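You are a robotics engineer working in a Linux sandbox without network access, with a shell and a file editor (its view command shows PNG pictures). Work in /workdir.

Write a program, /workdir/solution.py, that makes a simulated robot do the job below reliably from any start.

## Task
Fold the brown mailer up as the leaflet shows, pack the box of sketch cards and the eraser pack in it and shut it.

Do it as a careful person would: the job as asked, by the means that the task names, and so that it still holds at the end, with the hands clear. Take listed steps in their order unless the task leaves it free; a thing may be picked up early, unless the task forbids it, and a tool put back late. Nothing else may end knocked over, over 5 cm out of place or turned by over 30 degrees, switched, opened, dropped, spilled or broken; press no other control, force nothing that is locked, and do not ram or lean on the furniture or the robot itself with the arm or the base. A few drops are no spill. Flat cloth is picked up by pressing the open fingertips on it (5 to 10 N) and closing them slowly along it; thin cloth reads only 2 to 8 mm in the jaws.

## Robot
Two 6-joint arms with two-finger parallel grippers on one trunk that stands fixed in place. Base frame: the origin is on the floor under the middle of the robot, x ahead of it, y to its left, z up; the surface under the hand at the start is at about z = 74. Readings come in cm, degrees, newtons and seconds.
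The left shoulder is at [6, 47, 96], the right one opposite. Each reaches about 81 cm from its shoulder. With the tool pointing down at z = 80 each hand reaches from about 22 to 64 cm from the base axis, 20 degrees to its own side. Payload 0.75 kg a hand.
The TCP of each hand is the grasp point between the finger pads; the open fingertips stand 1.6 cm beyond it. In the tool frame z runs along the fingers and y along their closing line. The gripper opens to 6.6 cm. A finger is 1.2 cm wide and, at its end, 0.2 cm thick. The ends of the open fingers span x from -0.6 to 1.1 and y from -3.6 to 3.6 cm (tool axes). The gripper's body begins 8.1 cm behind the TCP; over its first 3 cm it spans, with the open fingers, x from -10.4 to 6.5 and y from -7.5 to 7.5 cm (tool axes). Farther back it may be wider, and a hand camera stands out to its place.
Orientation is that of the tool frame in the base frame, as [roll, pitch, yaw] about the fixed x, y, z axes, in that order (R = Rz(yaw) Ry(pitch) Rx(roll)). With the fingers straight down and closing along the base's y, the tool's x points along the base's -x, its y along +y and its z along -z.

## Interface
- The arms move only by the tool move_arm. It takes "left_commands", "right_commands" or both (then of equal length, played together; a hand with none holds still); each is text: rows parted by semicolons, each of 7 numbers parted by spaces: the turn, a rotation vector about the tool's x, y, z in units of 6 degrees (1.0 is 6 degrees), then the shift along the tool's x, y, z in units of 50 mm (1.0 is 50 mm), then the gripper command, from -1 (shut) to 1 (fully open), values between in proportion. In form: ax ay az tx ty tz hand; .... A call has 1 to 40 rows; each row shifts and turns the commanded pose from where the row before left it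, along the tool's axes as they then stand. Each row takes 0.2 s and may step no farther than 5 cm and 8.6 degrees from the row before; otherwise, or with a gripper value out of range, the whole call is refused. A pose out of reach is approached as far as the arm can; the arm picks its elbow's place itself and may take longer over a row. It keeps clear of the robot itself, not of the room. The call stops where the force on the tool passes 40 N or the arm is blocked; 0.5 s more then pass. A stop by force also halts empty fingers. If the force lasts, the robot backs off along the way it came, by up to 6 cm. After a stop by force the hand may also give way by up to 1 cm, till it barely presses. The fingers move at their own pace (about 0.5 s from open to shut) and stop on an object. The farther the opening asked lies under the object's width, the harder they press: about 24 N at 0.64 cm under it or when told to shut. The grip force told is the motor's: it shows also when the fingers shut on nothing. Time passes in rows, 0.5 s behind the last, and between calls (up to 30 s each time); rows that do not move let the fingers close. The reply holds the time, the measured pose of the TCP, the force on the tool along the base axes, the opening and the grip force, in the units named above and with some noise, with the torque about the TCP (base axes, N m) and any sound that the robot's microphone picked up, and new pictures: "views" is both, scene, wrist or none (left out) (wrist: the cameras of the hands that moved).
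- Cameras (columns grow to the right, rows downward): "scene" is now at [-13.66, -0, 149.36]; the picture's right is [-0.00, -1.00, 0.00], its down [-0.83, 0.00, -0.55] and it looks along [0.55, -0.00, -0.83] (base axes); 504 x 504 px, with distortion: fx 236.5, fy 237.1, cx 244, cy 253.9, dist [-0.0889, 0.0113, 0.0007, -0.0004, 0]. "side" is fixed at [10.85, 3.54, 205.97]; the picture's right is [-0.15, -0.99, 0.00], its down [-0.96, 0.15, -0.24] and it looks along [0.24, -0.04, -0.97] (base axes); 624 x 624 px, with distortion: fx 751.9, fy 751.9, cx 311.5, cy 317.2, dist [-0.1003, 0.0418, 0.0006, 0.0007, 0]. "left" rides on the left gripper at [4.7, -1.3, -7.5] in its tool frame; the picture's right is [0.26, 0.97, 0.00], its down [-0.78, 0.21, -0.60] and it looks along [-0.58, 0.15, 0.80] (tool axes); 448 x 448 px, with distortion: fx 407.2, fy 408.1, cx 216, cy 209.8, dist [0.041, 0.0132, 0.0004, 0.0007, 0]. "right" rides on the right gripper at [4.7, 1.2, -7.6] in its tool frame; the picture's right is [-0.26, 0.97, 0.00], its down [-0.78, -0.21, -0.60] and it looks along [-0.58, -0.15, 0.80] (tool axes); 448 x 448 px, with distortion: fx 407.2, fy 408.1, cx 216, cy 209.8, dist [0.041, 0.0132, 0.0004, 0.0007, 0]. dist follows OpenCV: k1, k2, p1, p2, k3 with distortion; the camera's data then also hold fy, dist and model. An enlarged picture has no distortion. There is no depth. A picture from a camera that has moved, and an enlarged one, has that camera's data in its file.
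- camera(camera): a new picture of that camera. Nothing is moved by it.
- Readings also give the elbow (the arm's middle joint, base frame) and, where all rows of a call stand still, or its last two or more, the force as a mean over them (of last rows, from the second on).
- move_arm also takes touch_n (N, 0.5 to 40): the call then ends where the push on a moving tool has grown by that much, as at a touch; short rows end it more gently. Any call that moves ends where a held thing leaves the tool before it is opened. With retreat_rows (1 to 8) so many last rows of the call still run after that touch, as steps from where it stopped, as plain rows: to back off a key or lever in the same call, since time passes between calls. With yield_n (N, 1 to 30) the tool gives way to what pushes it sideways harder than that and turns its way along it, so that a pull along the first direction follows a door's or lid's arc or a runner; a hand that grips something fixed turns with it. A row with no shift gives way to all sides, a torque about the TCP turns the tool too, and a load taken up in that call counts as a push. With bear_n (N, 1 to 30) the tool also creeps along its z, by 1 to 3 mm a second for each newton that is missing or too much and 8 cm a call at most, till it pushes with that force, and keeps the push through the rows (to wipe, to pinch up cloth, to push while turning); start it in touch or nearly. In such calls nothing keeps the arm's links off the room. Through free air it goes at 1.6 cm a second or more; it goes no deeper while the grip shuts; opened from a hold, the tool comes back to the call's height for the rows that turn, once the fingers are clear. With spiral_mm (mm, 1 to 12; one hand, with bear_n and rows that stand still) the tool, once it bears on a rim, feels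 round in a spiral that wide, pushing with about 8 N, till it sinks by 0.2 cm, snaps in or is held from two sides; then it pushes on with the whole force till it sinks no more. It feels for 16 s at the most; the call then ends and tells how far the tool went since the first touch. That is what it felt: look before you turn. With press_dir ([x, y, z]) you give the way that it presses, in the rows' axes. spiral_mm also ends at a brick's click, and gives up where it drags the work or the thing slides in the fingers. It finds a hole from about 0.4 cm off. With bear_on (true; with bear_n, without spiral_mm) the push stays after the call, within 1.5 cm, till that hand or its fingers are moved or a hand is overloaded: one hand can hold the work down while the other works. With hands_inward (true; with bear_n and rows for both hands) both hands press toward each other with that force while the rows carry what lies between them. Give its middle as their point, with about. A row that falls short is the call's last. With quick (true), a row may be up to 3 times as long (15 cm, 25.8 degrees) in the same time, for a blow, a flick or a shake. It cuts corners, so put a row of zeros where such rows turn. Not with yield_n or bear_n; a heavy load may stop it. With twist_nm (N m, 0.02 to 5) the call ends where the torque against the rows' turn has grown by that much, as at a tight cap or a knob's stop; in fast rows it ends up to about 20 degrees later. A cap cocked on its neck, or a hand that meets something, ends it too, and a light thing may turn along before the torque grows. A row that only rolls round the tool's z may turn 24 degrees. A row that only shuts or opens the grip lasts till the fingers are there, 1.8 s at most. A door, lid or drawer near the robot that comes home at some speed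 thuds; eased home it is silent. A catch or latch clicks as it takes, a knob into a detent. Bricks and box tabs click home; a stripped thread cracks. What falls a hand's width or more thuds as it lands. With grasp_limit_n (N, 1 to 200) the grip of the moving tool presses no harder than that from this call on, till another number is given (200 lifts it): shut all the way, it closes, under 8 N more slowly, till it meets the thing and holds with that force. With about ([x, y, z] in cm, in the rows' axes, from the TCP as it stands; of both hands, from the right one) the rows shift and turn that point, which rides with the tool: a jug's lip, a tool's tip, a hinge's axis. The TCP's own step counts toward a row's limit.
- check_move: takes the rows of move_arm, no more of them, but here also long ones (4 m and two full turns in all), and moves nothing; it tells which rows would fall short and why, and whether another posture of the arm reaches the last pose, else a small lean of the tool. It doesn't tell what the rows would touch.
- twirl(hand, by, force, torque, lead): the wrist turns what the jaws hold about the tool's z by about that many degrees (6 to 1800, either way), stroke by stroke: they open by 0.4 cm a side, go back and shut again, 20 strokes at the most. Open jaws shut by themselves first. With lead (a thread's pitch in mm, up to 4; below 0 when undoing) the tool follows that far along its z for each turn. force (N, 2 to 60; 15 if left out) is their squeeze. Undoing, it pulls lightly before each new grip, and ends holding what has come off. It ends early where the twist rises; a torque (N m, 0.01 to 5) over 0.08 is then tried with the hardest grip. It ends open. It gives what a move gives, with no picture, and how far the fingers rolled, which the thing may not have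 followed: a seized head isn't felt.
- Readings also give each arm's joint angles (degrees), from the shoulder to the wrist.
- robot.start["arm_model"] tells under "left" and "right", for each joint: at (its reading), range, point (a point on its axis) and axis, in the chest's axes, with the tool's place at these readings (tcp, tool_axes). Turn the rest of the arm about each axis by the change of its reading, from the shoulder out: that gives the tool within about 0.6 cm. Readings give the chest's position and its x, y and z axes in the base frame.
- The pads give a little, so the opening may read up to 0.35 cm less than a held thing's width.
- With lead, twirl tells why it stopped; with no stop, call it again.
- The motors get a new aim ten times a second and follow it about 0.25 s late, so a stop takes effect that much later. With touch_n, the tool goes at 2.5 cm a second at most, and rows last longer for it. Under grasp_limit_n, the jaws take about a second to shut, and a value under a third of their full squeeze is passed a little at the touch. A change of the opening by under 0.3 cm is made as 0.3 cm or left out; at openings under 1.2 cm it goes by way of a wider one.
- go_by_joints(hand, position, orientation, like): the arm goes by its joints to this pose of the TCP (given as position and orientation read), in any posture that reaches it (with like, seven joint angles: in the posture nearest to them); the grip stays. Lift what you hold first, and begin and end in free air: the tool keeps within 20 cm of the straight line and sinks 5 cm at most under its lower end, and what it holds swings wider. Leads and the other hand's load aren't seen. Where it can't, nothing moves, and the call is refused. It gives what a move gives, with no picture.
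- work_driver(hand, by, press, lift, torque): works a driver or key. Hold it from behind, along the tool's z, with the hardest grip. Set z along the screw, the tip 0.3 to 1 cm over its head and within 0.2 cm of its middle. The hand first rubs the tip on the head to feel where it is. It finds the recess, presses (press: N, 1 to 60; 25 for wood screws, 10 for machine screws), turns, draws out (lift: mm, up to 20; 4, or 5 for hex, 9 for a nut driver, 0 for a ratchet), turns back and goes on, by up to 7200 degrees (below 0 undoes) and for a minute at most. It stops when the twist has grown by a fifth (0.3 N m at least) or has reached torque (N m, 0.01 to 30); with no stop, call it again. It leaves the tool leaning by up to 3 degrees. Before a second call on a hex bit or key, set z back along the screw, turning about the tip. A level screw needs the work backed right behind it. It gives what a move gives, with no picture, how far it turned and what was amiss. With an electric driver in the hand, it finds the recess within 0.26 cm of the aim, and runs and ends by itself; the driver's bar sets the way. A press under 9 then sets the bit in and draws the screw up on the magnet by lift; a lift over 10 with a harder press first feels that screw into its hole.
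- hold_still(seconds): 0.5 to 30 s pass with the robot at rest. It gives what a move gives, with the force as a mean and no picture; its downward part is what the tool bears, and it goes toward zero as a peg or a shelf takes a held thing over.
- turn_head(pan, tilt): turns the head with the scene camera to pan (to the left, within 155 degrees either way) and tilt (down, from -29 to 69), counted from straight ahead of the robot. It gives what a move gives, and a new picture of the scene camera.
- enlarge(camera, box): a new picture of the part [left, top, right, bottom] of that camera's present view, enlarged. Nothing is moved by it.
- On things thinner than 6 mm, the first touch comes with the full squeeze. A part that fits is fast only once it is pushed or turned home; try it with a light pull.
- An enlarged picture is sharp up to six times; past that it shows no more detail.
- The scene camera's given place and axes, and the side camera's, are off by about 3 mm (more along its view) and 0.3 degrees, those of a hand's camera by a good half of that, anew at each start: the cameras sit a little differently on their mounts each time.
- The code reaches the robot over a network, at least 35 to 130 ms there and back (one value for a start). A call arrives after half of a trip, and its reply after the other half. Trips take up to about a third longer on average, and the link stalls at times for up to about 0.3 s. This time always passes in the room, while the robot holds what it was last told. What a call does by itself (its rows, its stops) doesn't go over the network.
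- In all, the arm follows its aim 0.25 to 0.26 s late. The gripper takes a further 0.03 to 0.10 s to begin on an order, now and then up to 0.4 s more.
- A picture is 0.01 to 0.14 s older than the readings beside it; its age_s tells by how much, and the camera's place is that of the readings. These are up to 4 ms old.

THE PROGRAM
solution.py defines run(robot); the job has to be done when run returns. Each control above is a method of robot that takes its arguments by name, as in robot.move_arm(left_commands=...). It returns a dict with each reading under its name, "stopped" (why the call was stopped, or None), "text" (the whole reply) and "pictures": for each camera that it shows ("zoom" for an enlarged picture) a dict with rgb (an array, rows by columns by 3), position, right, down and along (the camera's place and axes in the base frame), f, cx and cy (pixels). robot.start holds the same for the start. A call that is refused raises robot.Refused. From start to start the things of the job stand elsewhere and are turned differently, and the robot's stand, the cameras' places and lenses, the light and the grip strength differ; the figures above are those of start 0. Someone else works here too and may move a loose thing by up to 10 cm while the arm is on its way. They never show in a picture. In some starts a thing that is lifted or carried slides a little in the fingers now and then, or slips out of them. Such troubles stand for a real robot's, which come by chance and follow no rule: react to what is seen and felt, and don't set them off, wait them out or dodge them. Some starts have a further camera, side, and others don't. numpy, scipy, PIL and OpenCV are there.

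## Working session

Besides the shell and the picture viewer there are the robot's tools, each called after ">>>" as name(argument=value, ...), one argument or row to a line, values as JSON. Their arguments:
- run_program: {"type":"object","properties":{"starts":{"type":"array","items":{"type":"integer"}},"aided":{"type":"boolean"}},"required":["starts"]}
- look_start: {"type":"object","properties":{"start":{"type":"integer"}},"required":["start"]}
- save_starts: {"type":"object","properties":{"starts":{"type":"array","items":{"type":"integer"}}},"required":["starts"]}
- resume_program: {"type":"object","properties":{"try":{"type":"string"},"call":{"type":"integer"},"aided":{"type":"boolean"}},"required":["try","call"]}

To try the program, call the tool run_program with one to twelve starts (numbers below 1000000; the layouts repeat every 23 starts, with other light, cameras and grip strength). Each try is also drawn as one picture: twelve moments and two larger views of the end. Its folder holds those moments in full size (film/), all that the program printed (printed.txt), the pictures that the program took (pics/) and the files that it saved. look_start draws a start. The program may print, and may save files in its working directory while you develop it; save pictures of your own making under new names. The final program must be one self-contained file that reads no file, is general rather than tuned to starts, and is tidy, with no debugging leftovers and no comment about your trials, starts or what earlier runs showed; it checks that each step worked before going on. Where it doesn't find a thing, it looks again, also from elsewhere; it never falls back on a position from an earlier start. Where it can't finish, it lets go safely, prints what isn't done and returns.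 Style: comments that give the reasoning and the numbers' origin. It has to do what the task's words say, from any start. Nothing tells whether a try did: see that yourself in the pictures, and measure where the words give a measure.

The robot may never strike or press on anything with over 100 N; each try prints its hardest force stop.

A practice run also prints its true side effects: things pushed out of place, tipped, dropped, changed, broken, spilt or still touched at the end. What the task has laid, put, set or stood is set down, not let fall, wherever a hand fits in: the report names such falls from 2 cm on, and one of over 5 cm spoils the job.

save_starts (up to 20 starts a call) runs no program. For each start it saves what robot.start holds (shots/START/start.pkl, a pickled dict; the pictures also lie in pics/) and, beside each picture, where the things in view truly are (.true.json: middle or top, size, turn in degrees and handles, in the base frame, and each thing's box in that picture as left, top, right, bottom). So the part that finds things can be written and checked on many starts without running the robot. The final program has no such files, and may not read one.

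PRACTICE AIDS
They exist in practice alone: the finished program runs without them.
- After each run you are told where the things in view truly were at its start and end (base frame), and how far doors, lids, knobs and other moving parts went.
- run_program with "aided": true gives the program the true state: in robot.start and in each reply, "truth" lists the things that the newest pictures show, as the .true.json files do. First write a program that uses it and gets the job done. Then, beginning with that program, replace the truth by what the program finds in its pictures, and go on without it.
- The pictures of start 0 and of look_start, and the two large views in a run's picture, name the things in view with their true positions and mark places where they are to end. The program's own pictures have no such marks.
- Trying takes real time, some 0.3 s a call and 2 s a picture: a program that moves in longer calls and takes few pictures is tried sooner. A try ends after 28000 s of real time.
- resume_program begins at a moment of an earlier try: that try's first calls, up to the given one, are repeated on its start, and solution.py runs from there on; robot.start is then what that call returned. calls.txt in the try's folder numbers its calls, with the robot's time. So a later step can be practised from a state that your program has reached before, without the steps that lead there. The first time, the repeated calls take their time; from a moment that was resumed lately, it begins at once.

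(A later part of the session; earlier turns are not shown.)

```bash
cd /workdir && cat src/d_vision.py src/d_w_fit.py
```

```text
# ---------------------------------------------------------------------------
# Pictures
# ---------------------------------------------------------------------------

class View:
    """A picture with its lens and the camera's given pose."""

    def __init__(self, picture):
        self.rgb = np.asarray(picture["rgb"])
        self.size = self.rgb.shape[0]
        self.f = np.array([picture["f"], picture.get("fy", picture["f"])], float)
        self.centre = np.array([picture["cx"], picture["cy"]], float)
        self.dist = picture.get("dist")
        axes = np.array([picture["right"], picture["down"], picture["along"]], float).T
        self.given = pose(picture["position"], Rotation.from_matrix(axes).as_matrix())
        self.pose = self.given
        smooth = cv2.GaussianBlur(self.rgb.astype(np.float32), (0, 0), 1.0)
        total = smooth.sum(2) + 12
        self.bright = total / 3
        self.warm = (smooth[..., 0] - smooth[..., 1]) / total      # brown card high, green table low
        self.cool = (smooth[..., 2] - smooth[..., 1]) / total
        self.brown = self.warm - 0.8 * self.cool        # high for card alone: green, grey and white come out alike

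    def pixels(self, Q):
        """Where points in the camera's frame show."""
        p = Q[..., :2] / np.maximum(Q[..., 2:], 0.5)
        if self.dist is not None:
            k1, k2, p1, p2, k3 = self.dist
            x, y = p[..., 0], p[..., 1]
            r = np.minimum(x * x + y * y, 2.5)
            gain = 1 + r * (k1 + r * (k2 + r * k3))
            p = np.stack([x * gain + 2 * p1 * x * y + p2 * (r + 2 * x * x),
                          y * gain + 2 * p2 * x * y + p1 * (r + 2 * y * y)], -1)
        return p * self.f + self.centre

    def project(self, points):
        return self.pixels(apply(inv(self.pose), points))

    def sixteenths(self, points, scale=1.0):
        """Pixels in the form that OpenCV draws with."""
        return np.round(np.clip((self.project(points) + 0.5) * scale - 0.5, -5e3, 5e3) * 16).astype(np.int32)

    def covered(self, outlines, scale=1.0):
        drawn = np.zeros((round(self.size * scale),) * 2, np.uint8)
        for outline in outlines:
            cv2.fillPoly(drawn, [self.sixteenths(outline, scale)], 1, shift=4)
        return drawn > 0

    def borrowed(self, other, mask):
        """A mask of another enlarged view from the same place, as it lies in this one."""
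        K, L = (np.array([[v.f[0], 0, v.centre[0]], [0, v.f[1], v.centre[1]], [0, 0, 1]]) for v in (self, other))
        H = K @ self.given[:3, :3].T @ other.given[:3, :3] @ np.linalg.inv(L)
        return cv2.warpPerspective(mask.astype(np.uint8), H, (self.size, self.size)) > 0


def sample(image, px):
    px = px.astype(np.float32)
    return cv2.remap(image, px[..., 0], px[..., 1], cv2.INTER_LINEAR,
                     borderMode=cv2.BORDER_CONSTANT, borderValue=(np.nan,) * 4)


def blank_rim():
    """Points along the flat blank's cut edges, with their outward normals."""
    scale, shift = 20, np.array([14, 22])
    mask = np.zeros((45 * scale, 45 * scale), np.uint8)
    outlines = [p.outline for p in PANELS.values()] + SLOTS
    for k, outline in enumerate(outlines):
        cv2.fillPoly(mask, [np.round((outline + shift) * scale * 16).astype(np.int32)], int(k < len(PANELS)), shift=4)

    def card(points):
        cell = np.round((points + shift) * scale).astype(int)
        return mask[cell[:, 1], cell[:, 0]] > 0

    points, normals = [], []
    for outline in outlines:
        for a, b in zip(outline, np.roll(outline, -1, 0)):
            count = int(norm(b - a) / 0.35)
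            if count < 2:
                continue
            along = a + (b - a) * ((np.arange(count) + 0.5) / count)[:, None]
            for n in unit([b[1] - a[1], a[0] - b[0]]) * np.array([[1], [-1]]):
                cut = card(along - 0.15 * n) & ~card(along + 0.15 * n) & ~card(along + 0.3 * n)
                points += list(along[cut])
                normals += [n] * int(cut.sum())
    return lift(np.array(points), CARD), lift(np.array(normals), 0)


RIM_POINTS, RIM_NORMALS = blank_rim()


def warmth_levels(view):
    """The warmth of the table and of the card, as the two clusters of the well lit pixels."""
    values = view.warm[view.bright > 0.5 * np.percentile(view.bright, 70)][::7]
    low, high = np.percentile(values, [3, 97])
    for _ in range(8):
        middle = (low + high) / 2
        low, high = np.median(values[values <= middle]), np.median(values[values > middle])
    return float(low), float(high)


GREY = (0.075, 0.035)       # how grey and white things differ from the table, in warmth and coolness
BLUE = (-0.12, 0.155)       # and how the eraser pack does


class Palette:
    """The colours of table and card in one camera, from a view of the flat blank; each camera has its own cast."""

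    def __init__(self, view):
        lit = view.bright > 0.5 * np.percentile(view.bright, 70)
        table, card = (lit & (np.abs(view.warm - level) < 0.02) for level in warmth_levels(view))
        self.warm, self.cool, self.bright, self.brown = (
            float(np.median(image[table])) for image in (view.warm, view.cool, view.bright, view.brown))
        self.card_brown = float(np.median(view.brown[card])) - self.brown

    def card(self, view):
        """1 where the view shows card (or wood), -1 where not."""
        return np.clip(5 * ((view.brown - self.brown) / self.card_brown - 0.6), -1, 1)

    def tinted(self, view, tint=(0.0, 0.0), within=0.04):
        """The same for a colour that differs from the table's by tint in warmth and coolness."""
        off = np.hypot(view.warm - self.warm - tint[0], view.cool - self.cool - tint[1])
        return np.clip(3 * (1 - off / within), -1, 1)

    def clear(self, view):
        """Where no part of the robot, which is grey or nearly black, hides the work."""
        light = view.bright / self.bright
        robot = (light < 0.85) & (self.tinted(view, GREY, 0.05) > 0) | (light < 0.45) & (self.tinted(view, GREY, 0.09) > 0)
        robot = cv2.morphologyEx((robot & (self.card(view) < 0)).astype(np.uint8), cv2.MORPH_OPEN, np.ones((7, 7)))
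        return cv2.dilate(robot, np.ones((7, 7))) == 0


def match_rim(view, C, reach, levels):
    """Seek the blank's edges within reach pixels of where the pose C (blank in camera) shows them.

    Returns the points on the blank, where they are seen, and the edge's normal there.
    """
    low, high = levels
    P = RIM_POINTS.copy()
    P[((inv(C)[:3, 3] - P) * RIM_NORMALS).sum(1) > 0, 2] = 0       # a cut face that shows ends at the table
    Q = apply(C, P)
    px = view.pixels(Q)
    along = view.pixels(apply(C, P + 0.05 * np.cross(Z, RIM_NORMALS))) - px
    n = along[:, ::-1] * [1, -1] / (np.linalg.norm(along, axis=1)[:, None] + 1e-9)
    n *= np.sign((n * (view.pixels(apply(C, P + 0.05 * RIM_NORMALS)) - px)).sum(1))[:, None]
    shown = (Q[:, 2] > 3) & (px > 3).all(1) & (px < view.size - 3).all(1)
    P, px, n = P[shown], px[shown], n[shown]
    if not len(P):
        return P, px, n
    steps = np.arange(-reach - 2, reach + 2.1, 0.5)
    line = px[:, None] + steps[None, :, None] * n[:, None]
    warm, bright = sample(view.warm, line), sample(view.bright, line)
    middle, dark = (low + high) / 2, 0.3 * np.percentile(view.bright, 70)
    edge = (warm[:, :-8] > middle) & (warm[:, 8:] < middle) & (warm[:, :-8] - warm[:, 8:] > 0.35 * (high - low)) \
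        & (np.minimum(bright[:, :-8], bright[:, 8:]) > dark)
    slope = np.nan_to_num(warm[:, 2:-6] - warm[:, 6:-2]) * edge
    peak = (slope > 0.8 * slope.max(1, keepdims=True)) \
        & (np.abs(np.arange(slope.shape[1]) - slope.argmax(1)[:, None]) < 5)
    offset = (slope * peak * steps[4:-4]).sum(1) / ((slope * peak).sum(1) + 1e-9)
    found = slope.max(1) > 0
    return P[found], (px + offset[:, None] * n)[found], n[found]


def fit_blank(view, C, slide=0):
    """The flat blank's pose in the camera's frame, from the guess C, and the edge points that fit.

    With slide, the guess may be so many pixels off.
    """
    levels = low, high = warmth_levels(view)
    if slide:
        seen = np.clip((view.warm - (low + high) / 2) / (high - low) * 3, -1, 1) \
            * (view.bright > 0.4 * np.percentile(view.bright, 70))
        drawn = np.full((view.size + 2 * slide,) * 2, -1, np.float32)
        for panel in PANELS.values():
            Q = apply(C, lift(panel.outline, CARD))
            if Q[:, 2].min() > 2:
                cv2.fillPoly(drawn, [np.round(np.clip(view.pixels(Q), -5e3, 5e3) + slide).astype(np.int32)], 1)
        score = cv2.matchTemplate(drawn, seen.astype(np.float32), cv2.TM_CCORR)
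        dy, dx = np.degrees((np.array(np.unravel_index(score.argmax(), score.shape)) - slide) / view.f[0])
        C = nudge([0, 0, 0, dy, -dx, 0]) @ C
    for reach in (25, 18, 12, 8, 5, 4, 3) if slide else (8, 5, 4, 3):
        P, px, n = match_rim(view, C, reach, levels)
        if len(P) < 30:
            return C, (P[:0], px[:0], n[:0])
        Q = apply(C, P)
        fit = least_squares(lambda x: ((view.pixels(apply(nudge(x, Q.mean(0)), Q)) - px) * n).sum(1), np.zeros(6),
                            loss="cauchy", f_scale=max(0.5, reach / 5), x_scale=[1, 1, 1, 3, 3, 3], max_nfev=20)
        C = nudge(fit.x, Q.mean(0)) @ C
    good = np.abs(fit.fun) < 1.5
    return C, (P[good], px[good], n[good])


GRID = 0.4          # cell size of maps of the table
GRID_X, GRID_Y = np.meshgrid(np.arange(-10, 105, GRID), np.arange(-75, 75, GRID), indexing="ij")


def from_above(view, image, z=TABLE):
    """An image of the view as a map of the plane at height z."""
    return np.nan_to_num(sample(image.astype(np.float32), view.project(np.dstack([GRID_X, GRID_Y, 0 * GRID_X + z]))))


def seek(seen, outlines, yaws):
    """Try a flat shape at every place of a map, and at some turns; a band of 2 cm round it must not show its colour.

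    Returns the best pose and its score, which is 1 where all agrees.
    """
    half, best = int(np.linalg.norm(np.vstack(outlines), axis=1).max() / GRID) + 6, (None, -np.inf)
    for yaw in yaws:
        drawn = np.zeros((2 * half + 1,) * 2, np.float32)
        for outline in outlines:
            px = (outline @ turn(Z, yaw)[:2, :2].T / GRID + half)[:, ::-1]
            cv2.fillPoly(drawn, [np.round(px).astype(np.int32)], 1)
        score = cv2.matchTemplate(seen, (2 * drawn - cv2.dilate(drawn, np.ones((11, 11)))) / drawn.sum(), cv2.TM_CCORR)
        cell = tuple(np.add(np.unravel_index(score.argmax(), score.shape), half))
        if score.max() > best[1]:
            best = flat_pose(GRID_X[cell], GRID_Y[cell], TABLE, yaw), float(score.max())
    return best


# ---------------------------------------------------------------------------
# Fitting the half folded mailer, and the things to be packed, to a picture
# ---------------------------------------------------------------------------

NAMES = list(PANELS)
CREASES = NAMES[1:]
OUTLINES = [(k, PANELS[name].outline) for k, name in enumerate(NAMES)]
CHART_SCALE, CHART_SHIFT = 20, np.array([14, 23])


def chart_of_blank():
    """A map of the flat blank that holds each panel's number, and -1 beside them."""
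    chart = np.full((46 * CHART_SCALE,) * 2, -1, np.int16)
    for k, outline in OUTLINES + [(-1, slot) for slot in SLOTS]:
        cv2.fillPoly(chart, [np.round((outline + CHART_SHIFT) * CHART_SCALE * 16).astype(np.int32)], k, shift=4)
    return chart


CHART = chart_of_blank()


def owner(points):
    cell = np.clip((points[..., :2] + CHART_SHIFT) * CHART_SCALE + 0.5, 0, len(CHART) - 1).astype(int)
    return CHART[cell[..., 1], cell[..., 0]]


def mailer_lines():
    """Short pieces of the cut edges (on both faces) and of the creases.

    Each has its panel, its middle, its span, and the normals of the two faces that meet in it.
    """
    pieces = []
    for k, outline in OUTLINES + [(0, slot) for slot in SLOTS]:
        corners = lift(outline, CARD / 2)
        for a, b in zip(corners, np.roll(corners, -1, 0)):
            count = int(np.ceil(norm(b - a) / 0.8))
            for p in a + (b - a) * ((np.arange(count) + 0.5) / count)[:, None]:
                out = np.cross(unit(b - a), Z)
                out = out if owner(p - 0.1 * out) == k else -out
                beyond = owner(p + 0.1 * out)
                if beyond >= 0 and NAMES[beyond] == PANELS[NAMES[k]].parent:
                    pieces.append((k, p, (b - a) / count, Z, -Z, True))
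                elif beyond < 0 or PANELS[NAMES[beyond]].parent != NAMES[k]:
                    pieces += [(k, p + face * CARD / 2, (b - a) / count, face, out, False) for face in (Z, -Z)]
    return [np.array(column) for column in zip(*pieces)]


LINE_PANEL, LINE_MIDDLE, LINE_SPAN, LINE_FACE, LINE_OUT, LINE_IS_CREASE = mailer_lines()


def frames_of(M, angles):
    return M @ np.array(list(panel_frames(angles).values()))


def outlines_of(frames):
    return [apply(frames[k], lift(outline, CARD / 2)) for k, outline in OUTLINES]


def hidden(frames, eye, points):
    """Whether a panel lies between the eye and each point."""
    R, t = frames[:, :3, :3], frames[:, None, :3, 3]
    start, way = (points - t) @ R, (eye - points) @ R
    share = (CARD / 2 - start[..., 2]) / (way[..., 2] + 1e-9)
    met = owner(start + share[..., None] * way) == np.arange(len(frames))[:, None]
    return (met & (share * np.linalg.norm(eye - points, axis=1) > 0.3)).any(0)


class Evidence:
    """What a view says about a shape: where it has edges of each direction, and where the shape's colour.

    Scores count the cm of edge and the square cm of area that agree with the picture, less those that do not.
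    """
    TURNS = 12

    def __init__(self, view, colour, known, point):
        self.view, self.eye, self.known = view, view.pose[:3, 3], known
        self.scale = view.f[0] / apply(inv(view.pose), point)[2]        # pixels to a cm
        self.colour = cv2.resize((colour * known).astype(np.float32), None, fx=0.5, fy=0.5, interpolation=cv2.INTER_AREA)
        slopes = [[cv2.Sobel(image, cv2.CV_32F, *way) / 8 for way in ((1, 0), (0, 1))]
                  for image in (np.log(view.bright + 10), 3 * view.brown)]
        self.sharp = []
        for a in np.arange(self.TURNS) * 180 / self.TURNS:
            across = np.sqrt(sum((gx * sin(a) - gy * cos(a)) ** 2 for gx, gy in slopes))
            across = np.maximum(0, across - 0.8 * cv2.GaussianBlur(across, (0, 0), 4))     # drops soft shadows
            self.sharp.append(((across / (across + 0.04) - 0.2) * known).astype(np.float32))
        self.soften(1.5)

    def soften(self, pixels):
        self.edges = np.array([cv2.GaussianBlur(image, (0, 0), pixels).ravel() for image in self.sharp])

    def lines(self, ends):
        """The lines are drawn into one image, so that an edge counts once however many of them lie on it."""
        px = self.view.sixteenths(ends)
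        turns = np.round(np.arctan2(*(px[:, 1] - px[:, 0]).T[::-1]) / np.pi * self.TURNS) % self.TURNS
        drawn = np.zeros((self.view.size,) * 2, np.uint8)
        for k in np.unique(turns):
            cv2.polylines(drawn, px[turns == k], False, int(k) + 1, 2, shift=4)
        at = np.flatnonzero(drawn > 0)
        return float(self.edges[drawn.ravel()[at] - 1, at].sum()) / self.scale / 2

    def area(self, outlines):
        return float(self.colour[self.view.covered(outlines, 0.5)].sum()) * 4 / self.scale ** 2


def climb(score, x, strides, rounds):
    """Change one number at a time for as long as the score rises; each round halves the strides."""
    x = np.array(x, float)
    best = score(x)
    for share in 0.5 ** np.arange(rounds):
        for _ in range(6):
            before = best
            for stride in np.diag(strides) * share:
                for way in (stride, -stride):
                    reached = best
                    for _ in range(12):
                        tried = score(x + way)
                        if tried <= best:
                            break
                        x, best = x + way, tried
                    if best > reached:
                        break
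            if best < before + 0.3:
                break
    return x, best


def moved(M, x):
    return M @ flat_pose(x[0], x[1], 0, x[2])


def mailer_score(evidence, M, angles):
    frames = frames_of(M, angles)
    R, t = frames[LINE_PANEL, :3, :3], frames[LINE_PANEL, :3, 3]
    middles, spans = np.einsum("nij,nj->ni", R, LINE_MIDDLE) + t, np.einsum("nij,nj->ni", R, LINE_SPAN)
    sight = np.einsum("nij,ni->nj", R, evidence.eye - middles)
    bent = np.abs([angles.get(name, 0) for name in NAMES]) > 25       # a flatter crease hardly shows
    shown = (bent[LINE_PANEL] | ~LINE_IS_CREASE) & (((sight * LINE_FACE).sum(1) > 0) | ((sight * LINE_OUT).sum(1) > 0))
    shown[shown] = ~hidden(frames, evidence.eye, middles[shown])
    ends = np.stack([middles - spans / 2, middles + spans / 2], 1)[shown]
    return evidence.lines(ends) + 0.7 * evidence.area(outlines_of(frames))


def fit_pose(evidence, M, angles):
    """The mailer's rough pose, with its creases as they are, and what the score has gained by it."""
    evidence.soften(2.5)
    x, best = climb(lambda x: mailer_score(evidence, moved(M, x), angles), np.zeros(3), [1, 1, 3], 3)
    return moved(M, x), best - mailer_score(evidence, M, angles)


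def fit_mailer(evidence, M, expected, creases):
    """The mailer's pose and angles. The creases named may have any angle, the others have changed little."""
    def score(M, angles):
        doubt = sum((0.06 if name in creases else 0.25) * min(abs(angles[name] - expected[name]), 25) for name in CREASES)
        return mailer_score(evidence, M, angles) - doubt

    def variants(angles, name, stride):
        """The narrow rim shows too little; it is taken to bend as much as the inner wall."""
        names = [name, ("rim", name[1])] if name[0] == "inner" else [name]
        return [{**angles, **dict.fromkeys(names, a)} for a in range(-32 if "ear" in name[0] else 0, 106, stride)]

    def refine(M, angles, names, stride):
        x, best = climb(lambda x: score(moved(M, x), {**angles, **dict(zip(names, x[3:]))}),
                        [0, 0, 0] + [angles[name] for name in names],
                        stride * np.array([0.07, 0.07, 0.2] + [1] * len(names)), 2)
        return moved(M, x), {**angles, **dict(zip(names, x[3:]))}, best

    def scan(M, angles):
        """Try the first crease over its whole range, each time with the best angles for the others."""
        evidence.soften(1.5)
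        states = variants(angles, creases[0], 5)
        for name in creases[1:]:
            states = [max(variants(state, name, 8), key=partial(score, M)) for state in states]
        states = sorted(states, key=partial(score, M))[-4:] + [angles]
        return max((refine(M, state, creases, 4) for state in states), key=lambda fit: fit[2])[:2]

    angles = expected
    for _ in range(3):
        M, before = fit_pose(evidence, M, angles)[0], angles
        if creases:
            M, angles = scan(M, angles)
        if max(abs(angles[name] - before[name]) for name in CREASES) < 12:
            break
    for blur, stride in ((1.5, 3), (0.6, 1)):
        evidence.soften(blur)
        M, angles, _ = refine(M, angles, [name for name in CREASES if name[0] != "rim"], stride)
    return M, angles


CORNERS = np.array([(a, b, c) for a in (-0.5, 0.5) for b in (-0.5, 0.5) for c in (0, 1)])
FACES = np.array([(0, 1, 3, 2), (4, 6, 7, 5), (0, 4, 5, 1), (2, 3, 7, 6), (1, 5, 7, 3)])       # wound round the outward normal


def faces_of(A, size, eye):
    """The faces of a small box that are turned to the eye."""
    faces = apply(A, CORNERS * size)[FACES]
    return faces[(np.cross(faces[:, 1] - faces[:, 0], faces[:, 2] - faces[:, 1]) * (eye - faces[:, 0])).sum(1) > 0]


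def fit_box(evidence, A, size):
    """A small box's pose on the plane that it lies on, from the guess A, and its score."""
    def score(x):
        faces = faces_of(moved(A, x), size, evidence.eye)
        ends = np.stack([faces, np.roll(faces, -1, 1)], 2).reshape(-1, 2, 3)
        return evidence.lines(ends) + evidence.area(faces)

    x = np.zeros(3)
    for blur, stride in ((3, 0.6), (1, 0.1)):
        evidence.soften(blur)
        x, best = climb(score, x, stride * np.array([1, 1, 12]), 3)
    return moved(A, x), best
```

```bash
cd /workdir && cat src/e_setup.py src/f_sight.py
```

```text
# ---------------------------------------------------------------------------
# Getting about, and calibrating on the flat blank
# ---------------------------------------------------------------------------

class Setup:
    def __init__(self, robot):
        self.robot = robot
        self.arms = Arms(robot)
        self.M = None                   # the mailer's pose
        self.angles = {name: 0.0 for name in PANELS if name != "floor"}     # its creases' angles
        self.latched = set()            # the sides whose walls were felt to be home
        self.head_fix = np.eye(4)       # the scene camera's true pose in the frame of its given one
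        self.palettes = {}              # by the side of a hand camera, and under 0 for the scene camera

    def place(self, side, u, v, w, R):
        """A hand pose in the mailer's frame; v counts toward the given side."""
        return self.M @ pose([u, side * v, w], R)

    def along(self, side, u, v, w):
        """A vector in the mailer's frame; v counts toward the given side."""
        return self.M[:3, :3] @ [u, side * v, w]

    def parked(self, side):
        """Here a hand hides nothing of the work from the scene camera."""
        return pose([32, side * 27, 104], aim(side, 10, 0, -60))

    def park(self, *sides):
        self.arms.move({s: self.arms[s].swing(self.parked(s)) for s in sides or SIDES})

    def leave(self, ways, **options):
        """Go by some waypoints to the parking places, without turning the hands further."""
        self.arms.move({s: way + [pose(self.parked(s)[:3, 3], way[-1][:3, :3])] for s, way in ways.items()}, **options)

    def come(self, ways, opening):
        """Turn each hand at its parking place, then go through its waypoints, which lie in free air."""
        turns = {s: self.arms[s].swing(pose(self.parked(s)[:3, 3], ways[s][0][:3, :3])) for s in ways}
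        count = max(map(len, turns.values()))
        self.arms.move({s: turns[s] + turns[s][-1:] * (count - len(turns[s])) + ways[s] for s in ways},
                       grip={s: opening for s in ways}, free=True)
        self.expect_at(*ways)
        self.expect_unmoved()

    def expect_at(self, *sides, within=1.0):
        for s in sides:
            if norm(self.arms[s].lag) > within:
                raise Trouble("the %s hand did not get where it was meant to" % NAME[s])

    def pinch(self, *sides):
        """Shut the fingers on a panel; it reads a little thinner than it is."""
        self.arms.move({}, grip={s: 0 for s in sides}, rest=2)
        self.expect_card(*sides)

    def expect_card(self, *sides):
        if not all(0.1 < self.arms[s].width < 0.6 for s in sides):
            raise Trouble("a hand has no hold of the board")

    def hold(self, side, T, opening=0.0, force=14):
        """Hold the mailer down with the fingertips at T."""
        self.come({side: [shifted(T, 9 * Z), shifted(T, 1.2 * Z)]}, opening)
        self.arms.move({side: [T, T]}, push={side: [0 * Z, -force * Z]}, speed=0.6)
        self.expect_at(side)

    def unhold(self, side):
        T = self.arms[side].goal
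        self.leave({side: [T, shifted(T, 1.2 * Z), shifted(T, 8 * Z - 3 * T[:3, 2])]}, push={side: 0 * Z})

    def withdraw(self):
        """After a mishap: stop pushing, let go, back out and park; a hand that holds the mailer down goes last."""
        s, self.arms.carrying = self.arms.carrying, None
        with contextlib.suppress(Trouble):      # a held thing is first lowered till it rests on something
            while s and self.arms[s].width > 3 and self.arms[s].lag[2] > -0.5 and self.arms[s].goal[2, 3] > TABLE + 0.7:
                self.arms.move({s: shifted(self.arms[s].goal, -0.6 * Z)}, rest=1)
        for s in sorted(SIDES, key=lambda s: norm(self.arms[s].push)):
            hand = self.arms[s]
            if norm(hand.now[:3, 3] - self.parked(s)[:3, 3]) < 3:
                continue
            T = hand.now
            out = T @ pose(-6 * Z)
            for way in ([T, T], [out], [shifted(out, max(0, 94 - out[2, 3]) * Z)]):
                with contextlib.suppress(Trouble):
                    self.arms.move({s: way}, push={s: 0 * Z}, speed=1.2, grasp_limit_n=200,
                                   grip={s: [hand.opening] * (len(way) - 1) + [min(OPEN, hand.width + 1.0 * (len(way) > 1))]})
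            with contextlib.suppress(Trouble):
                self.leave({s: [hand.goal]})
        self.park()
        self.arms.settle()

    def zoom(self, points, margin):
        """An enlarged scene picture of some points, with a margin in cm round them."""
        px = self.head.project(np.reshape(points, (-1, 3)))
        low, high = px.min(0), px.max(0)
        half = (high - low).max() / 2 + margin * self.head.f[0] / 92        # the work is some 92 cm from the camera
        half = np.clip(half, self.head.size / 12, self.head.size / 2)       # more than six times shows no more
        x, y = np.clip((low + high) / 2, half, self.head.size - half)
        reply = self.robot.enlarge(camera="scene", box=[int(round(n)) for n in (x - half, y - half, x + half, y + half)])
        view = View(reply["pictures"]["zoom"])
        view.pose = view.given @ self.head_fix
        return view

    def overview(self):
        return self.zoom([47, 0, TABLE], 56)

    def hand_view(self, side, reply=None):
        hand = self.arms[side]
        reply = reply or self.robot.camera(camera=hand.name)
        view = View(reply["pictures"][hand.name])
        view.q, view.on_hand = hand.q_read, inv(hand.reading) @ view.given
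        view.pose = hand.now @ view.on_hand @ hand.mount
        return view

    def begin(self):
        self.arms.move({s: pose(np.maximum(self.arms[s].now[:3, 3], [-99, -99, 100]), self.arms[s].now[:3, :3])
                        for s in SIDES}, grip={s: OPEN for s in SIDES})
        self.park()
        for tilt in (54, 62, 44):
            self.head = View(self.robot.turn_head(pan=0, tilt=tilt)["pictures"]["scene"])
            view = self.zoom([42, 0, TABLE], 42)
            self.M, score = seek(from_above(view, Palette(view).card(view)), [o for _, o in OUTLINES], range(-90, 91, 3))
            if score > 0.6:
                return
        raise Trouble("the flat mailer was not found")

    def measure_blank(self):
        view = self.zoom(apply(self.M, [7, 0, 0]), 25)
        _, (P, px, n) = fit_blank(view, inv(view.pose) @ self.M, slide=15)
        if len(P) > 80:
            fit = least_squares(lambda x: ((view.project(apply(moved(self.M, x), P)) - px) * n).sum(1), np.zeros(3),
                                loss="cauchy")
            self.M = moved(self.M, fit.x)
        return view, (P, px, n)

    def hand_shots(self, side):
        """Views of the blank from six postures that differ as much as the work's will, with the edges found in them."""
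        shots = []
        for u, v, height, out, back, spin in ((2, 9, 21, 8, -5, 25), (4, 6, 15, 32, -12, -25), (1, 5, 22, 5, 0, -55),
                                              (0, 6, 12, 15, -22, -95), (-2, 8, 17, 20, 8, -140), (2, 9, 14, 5, 20, -100)):
            R = aim(side, out, back, spin)
            look = R @ [-0.58, 0, 0.8]          # the camera's axis; it sits 4.7 beside and 9.1 behind the fingertips
            target = self.M[:3, 3] + [u, side * v, 0]
            target[1] = side * max(side * target[1], 3)
            tip = target + look * (height + 8) / look[2] - R @ [4.7, 0, -9.1]
            tip[:2] = np.clip(tip[0], 26, 44), side * np.clip(side * tip[1], 0, 20)
            view = self.hand_view(side, self.arms.move({side: pose(tip, R)}, free=True, views="wrist"))
            _, edges = fit_blank(view, inv(view.pose) @ self.M, slide=70)
            if len(edges[0]) > 80:
                shots.append((view, edges))
        self.park(side)
        return shots

    def calibrate(self):
        """Find the arms' joint offsets and the cameras' true poses from their views of the flat blank.

        The readings alone put the fingertips up to 2 cm off; after this, hands and cameras agree to about 2 mm.
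        """
        for _ in range(3):
            self.begin()
            self.measure_blank()
            before, shots = self.M, {s: self.hand_shots(s) for s in SIDES}
            shots[0] = [self.measure_blank()]
            if min(len(shots[s]) for s in SIDES) >= 3 and len(shots[0][0][1][0]) > 80 and norm(self.M - before) < 0.2:
                break
        else:
            raise Trouble("the cameras got no steady view of the flat mailer")
        part = {0: slice(3, 9), LEFT: slice(9, 21), RIGHT: slice(21, 33)}
        # How far off each unknown is likely to be: the cameras as specified, the wrist's joints by some degrees.
        spread = np.r_[.3, .3, .6, .3, .3, .3, np.tile([1, .3, .3, 3, 3, 3, .15, .15, .4, .2, .2, .2], 2)]

        def misses(x):
            out = [x[3:] / spread]
            for s, views in shots.items():
                y = x[part[s]]
                for view, (P, px, n) in views:
                    camera = (self.arms[s].forward(view.q + y[:6]) @ view.on_hand if s else view.given) @ nudge(y[-6:])
                    seen = view.pixels(apply(inv(camera) @ moved(self.M, x), P[::2]))
                    out.append(0.3 * ((seen - px[::2]) * n[::2]).sum(1))
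            return np.concatenate(out)

        x = least_squares(misses, least_squares(misses, np.zeros(33), max_nfev=12).x, loss="soft_l1", max_nfev=12).x
        self.M, self.head_fix = moved(self.M, x), nudge(x[part[0]])
        for s in SIDES:
            self.arms[s].offsets, self.arms[s].mount = x[part[s]][:6], nudge(x[part[s]][6:])
        self.palettes = {s: Palette(max(views, key=lambda shot: len(shot[1][0]))[0]) for s, views in shots.items()}


# ---------------------------------------------------------------------------
# Looking at the room, the mailer and the things to be packed
# ---------------------------------------------------------------------------

class Item:
    """A thing to be packed: the hand that takes it, its colour, where it waits and where it goes in the tray."""

    def __init__(self, name, size, side, tint, brightness, waits, goes):
        self.name, self.size, self.side = name, np.array(size), side
        self.tint, self.brightness = tint, brightness
        self.waits, self.goes = waits, goes
        self.pose, self.on_edge = None, False

    def colour(self, view, palette):
        """1 where the view has the thing's tint, -1 where not."""
        return palette.tinted(view, self.tint, 0.62 * norm(self.tint))

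    def shape(self, on_edge):
        return self.size[[0, 2, 1]] if on_edge else self.size


def make_items():
    """Their brightness, against the table's, tells them from the grey robot and from the dark blue cup."""
    return (Item("the box of sketch cards", (9.2, 5.6, 1.8), RIGHT, GREY, 1.05, (50, -38, -25), (0.35, -2.4)),
            Item("the eraser pack", (5.6, 4.0, 1.8), LEFT, BLUE, 0.68, (27.5, 33, 80), (0.35, 3.4)))


GROUPS = ([[name] + [(name + " ear", s) for s in SIDES] for name in ("back", "front")]
          + [[("outer", s), ("inner", s)] for s in SIDES] + [["lid", "tuck"] + [("wing", s) for s in SIDES]])


class Sight(Setup):
    def survey(self):
        """Measure where the table begins, and where the wooden easel to the left and the leaflet behind the work stand."""
        view, palette = self.overview(), self.palettes[0]
        blank = cv2.dilate(view.covered(outlines_of(frames_of(self.M, {}))).astype(np.uint8), np.ones((5, 5))) > 0
        wood = (palette.card(view) > 0) & ~blank
        self.backdrop = view, cv2.dilate(wood.astype(np.uint8), np.ones((4, 4)))    # brown, as are the leaflet's drawings

        def least(values, where, otherwise):
            return float(values[where].min()) if where.any() else otherwise

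        easel = cv2.morphologyEx(from_above(view, wood), cv2.MORPH_OPEN, np.ones((5, 5))) > 0.5
        easel &= (GRID_X > 36) & (GRID_X < 57) & (GRID_Y > 15)
        self.easel_y = least(GRID_Y, easel, 55.0)
        self.easel_x = least(GRID_X, easel & (GRID_Y < self.easel_y + 8), 45.0)
        white = from_above(view, (palette.tinted(view, GREY) > 0) & (view.bright > 1.2 * palette.bright))
        white = (white * (GRID_Y < self.easel_y)).sum(1) * GRID > 20
        self.leaflet_x = least(GRID_X[:, 0], white & (GRID_X[:, 0] > 55), 85.0)
        green = from_above(view, (palette.tinted(view) > 0) & (view.bright > 0.6 * palette.bright))
        self.table_x = least(GRID_X[:, 0], (green * (GRID_Y > 15)).sum(1) * GRID > 12, 22.0)

    def room(self, P):
        """How far the nearest of some points keeps from the easel, the things beside it and the leaflet."""
        x, y, z = (P - [self.easel_x, self.easel_y, TABLE]).T
        return min(np.maximum.reduce([-x, x - 14, -y, z - 5]).min(),            # the easel's foot
                   np.maximum.reduce([6 - x, x - 15, -y, z - 16.5]).min(),      # its board
                   np.maximum(8 - y, z - 7).min(),                              # the cup
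                   (self.leaflet_x + 0.3 * z - P[:, 0]).min())                  # the leaflet leans back

    def card_evidence(self, M, angles, margin=3.5):
        view, palette = self.zoom(np.vstack(outlines_of(frames_of(M, angles))), margin), self.palettes[0]
        return Evidence(view, palette.card(view), palette.clear(view) & ~view.borrowed(*self.backdrop), M[:3, 3])

    def misfit(self, evidence, M, angles):
        """The area of card that shows beside the model, and of table that shows within it."""
        view, palette = evidence.view, self.palettes[0]
        covered = view.covered(outlines_of(frames_of(M, angles))).astype(np.uint8)
        slack = np.ones((2 * round(0.4 * evidence.scale) + 1,) * 2)
        wrong = (cv2.dilate(covered, slack) == 0) & (palette.card(view) > 0) \
            | (cv2.erode(covered, slack) > 0) & (palette.tinted(view) > 0)
        return (wrong & evidence.known).sum() / evidence.scale ** 2

    def look(self, creases=()):
        """Measure the mailer's pose and angles anew. Where the model does not fit, look wider and doubt all creases."""
        M, angles = self.M, self.angles
        for margin, groups in ((3.5, [creases]), (3.5, [creases]), (16, GROUPS), (3.5, GROUPS)):
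            evidence, before = self.card_evidence(M, angles, margin), M
            for group in groups:
                M, angles = fit_mailer(evidence, M, angles, group)
            if margin < 5 and norm(M[:3, 3] - before[:3, 3]) < 2.5 and self.misfit(evidence, M, angles) < 15:
                self.M, self.angles = M, angles
                return
        raise Trouble("the mailer is not in a shape that is recognised")

    def expect_unmoved(self):
        """Someone may have moved the mailer while the hands were on their way, unless one of them holds it down."""
        if not any(hand.push.any() for hand in self.arms.hands.values()):
            M, gain = fit_pose(self.card_evidence(self.M, self.angles), self.M, self.angles)
            if gain > 10 and (norm(M[:3, 3] - self.M[:3, 3]) > 0.7 or abs(yaw_of(inv(self.M) @ M)) > 3.5):
                raise Trouble("the mailer has been moved")

    def in_tray(self, A):
        u, v, _ = (inv(self.M) @ A)[:3, 3]
        return self.angles["front"] > 60 and abs(u) < HALF_U and abs(v) < HALF_V

    def find(self, item):
        """Note where a thing lies. Where it is not seen, a hand may hide it: look again with the hands elsewhere."""
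        palette = self.palettes[0]
        for aside in (0, 10, -9):
            if aside:
                self.park()
                self.arms.move({s: shifted(self.parked(s), [2, s * aside, 5]) for s in SIDES})
            view = self.overview()
            seen = from_above(view, (item.colour(view, palette) > 0) & (view.bright > item.brightness * palette.bright),
                              TABLE + item.size[2])
            seen *= (GRID_X > 21) & (GRID_X < self.leaflet_x - 1.5) & ((GRID_Y < self.easel_y - 1) | (GRID_X < self.easel_x))
            A, score = seek(seen, [(CORNERS * item.size)[FACES[-1], :2]], range(0, 180, 15))
            if score > 0.25:
                break
        else:
            raise Trouble("%s was not found" % item.name)
        view = self.zoom(A[:3, 3], 12)
        known = palette.clear(view)
        if self.in_tray(A):
            A = shifted(A, CARD * Z)
            known &= ~view.covered([outlines_of(frames_of(self.M, self.angles))[NAMES.index("front")]])
        evidence = Evidence(view, item.colour(view, palette), known, A[:3, 3])
        fits = [(*fit_box(evidence, moved(A, [0, 0, yaw]), item.shape(on_edge)), on_edge)
                for on_edge in (False, True) for yaw in (0, 60, 120)]
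        item.pose, _, item.on_edge = max(fits, key=lambda fit: fit[1] - 4 * fit[2])
        if aside:
            self.park()

    def close_look(self, item):
        """A thing's pose as the hand above it sees it: the open fingers clear the box of cards by only 5 mm."""
        view, palette = self.hand_view(item.side), self.palettes[item.side]
        evidence = Evidence(view, item.colour(view, palette), palette.clear(view), item.pose[:3, 3])
        A, score = fit_box(evidence, item.pose, item.shape(item.on_edge))
        if score < 0.4 * item.shape(item.on_edge)[:2].prod() or norm(A[:3, 3] - item.pose[:3, 3]) > 2 \
                or abs(yaw_of(inv(item.pose) @ A)) > 15:
            raise Trouble("%s has been moved" % item.name)
        return A
```

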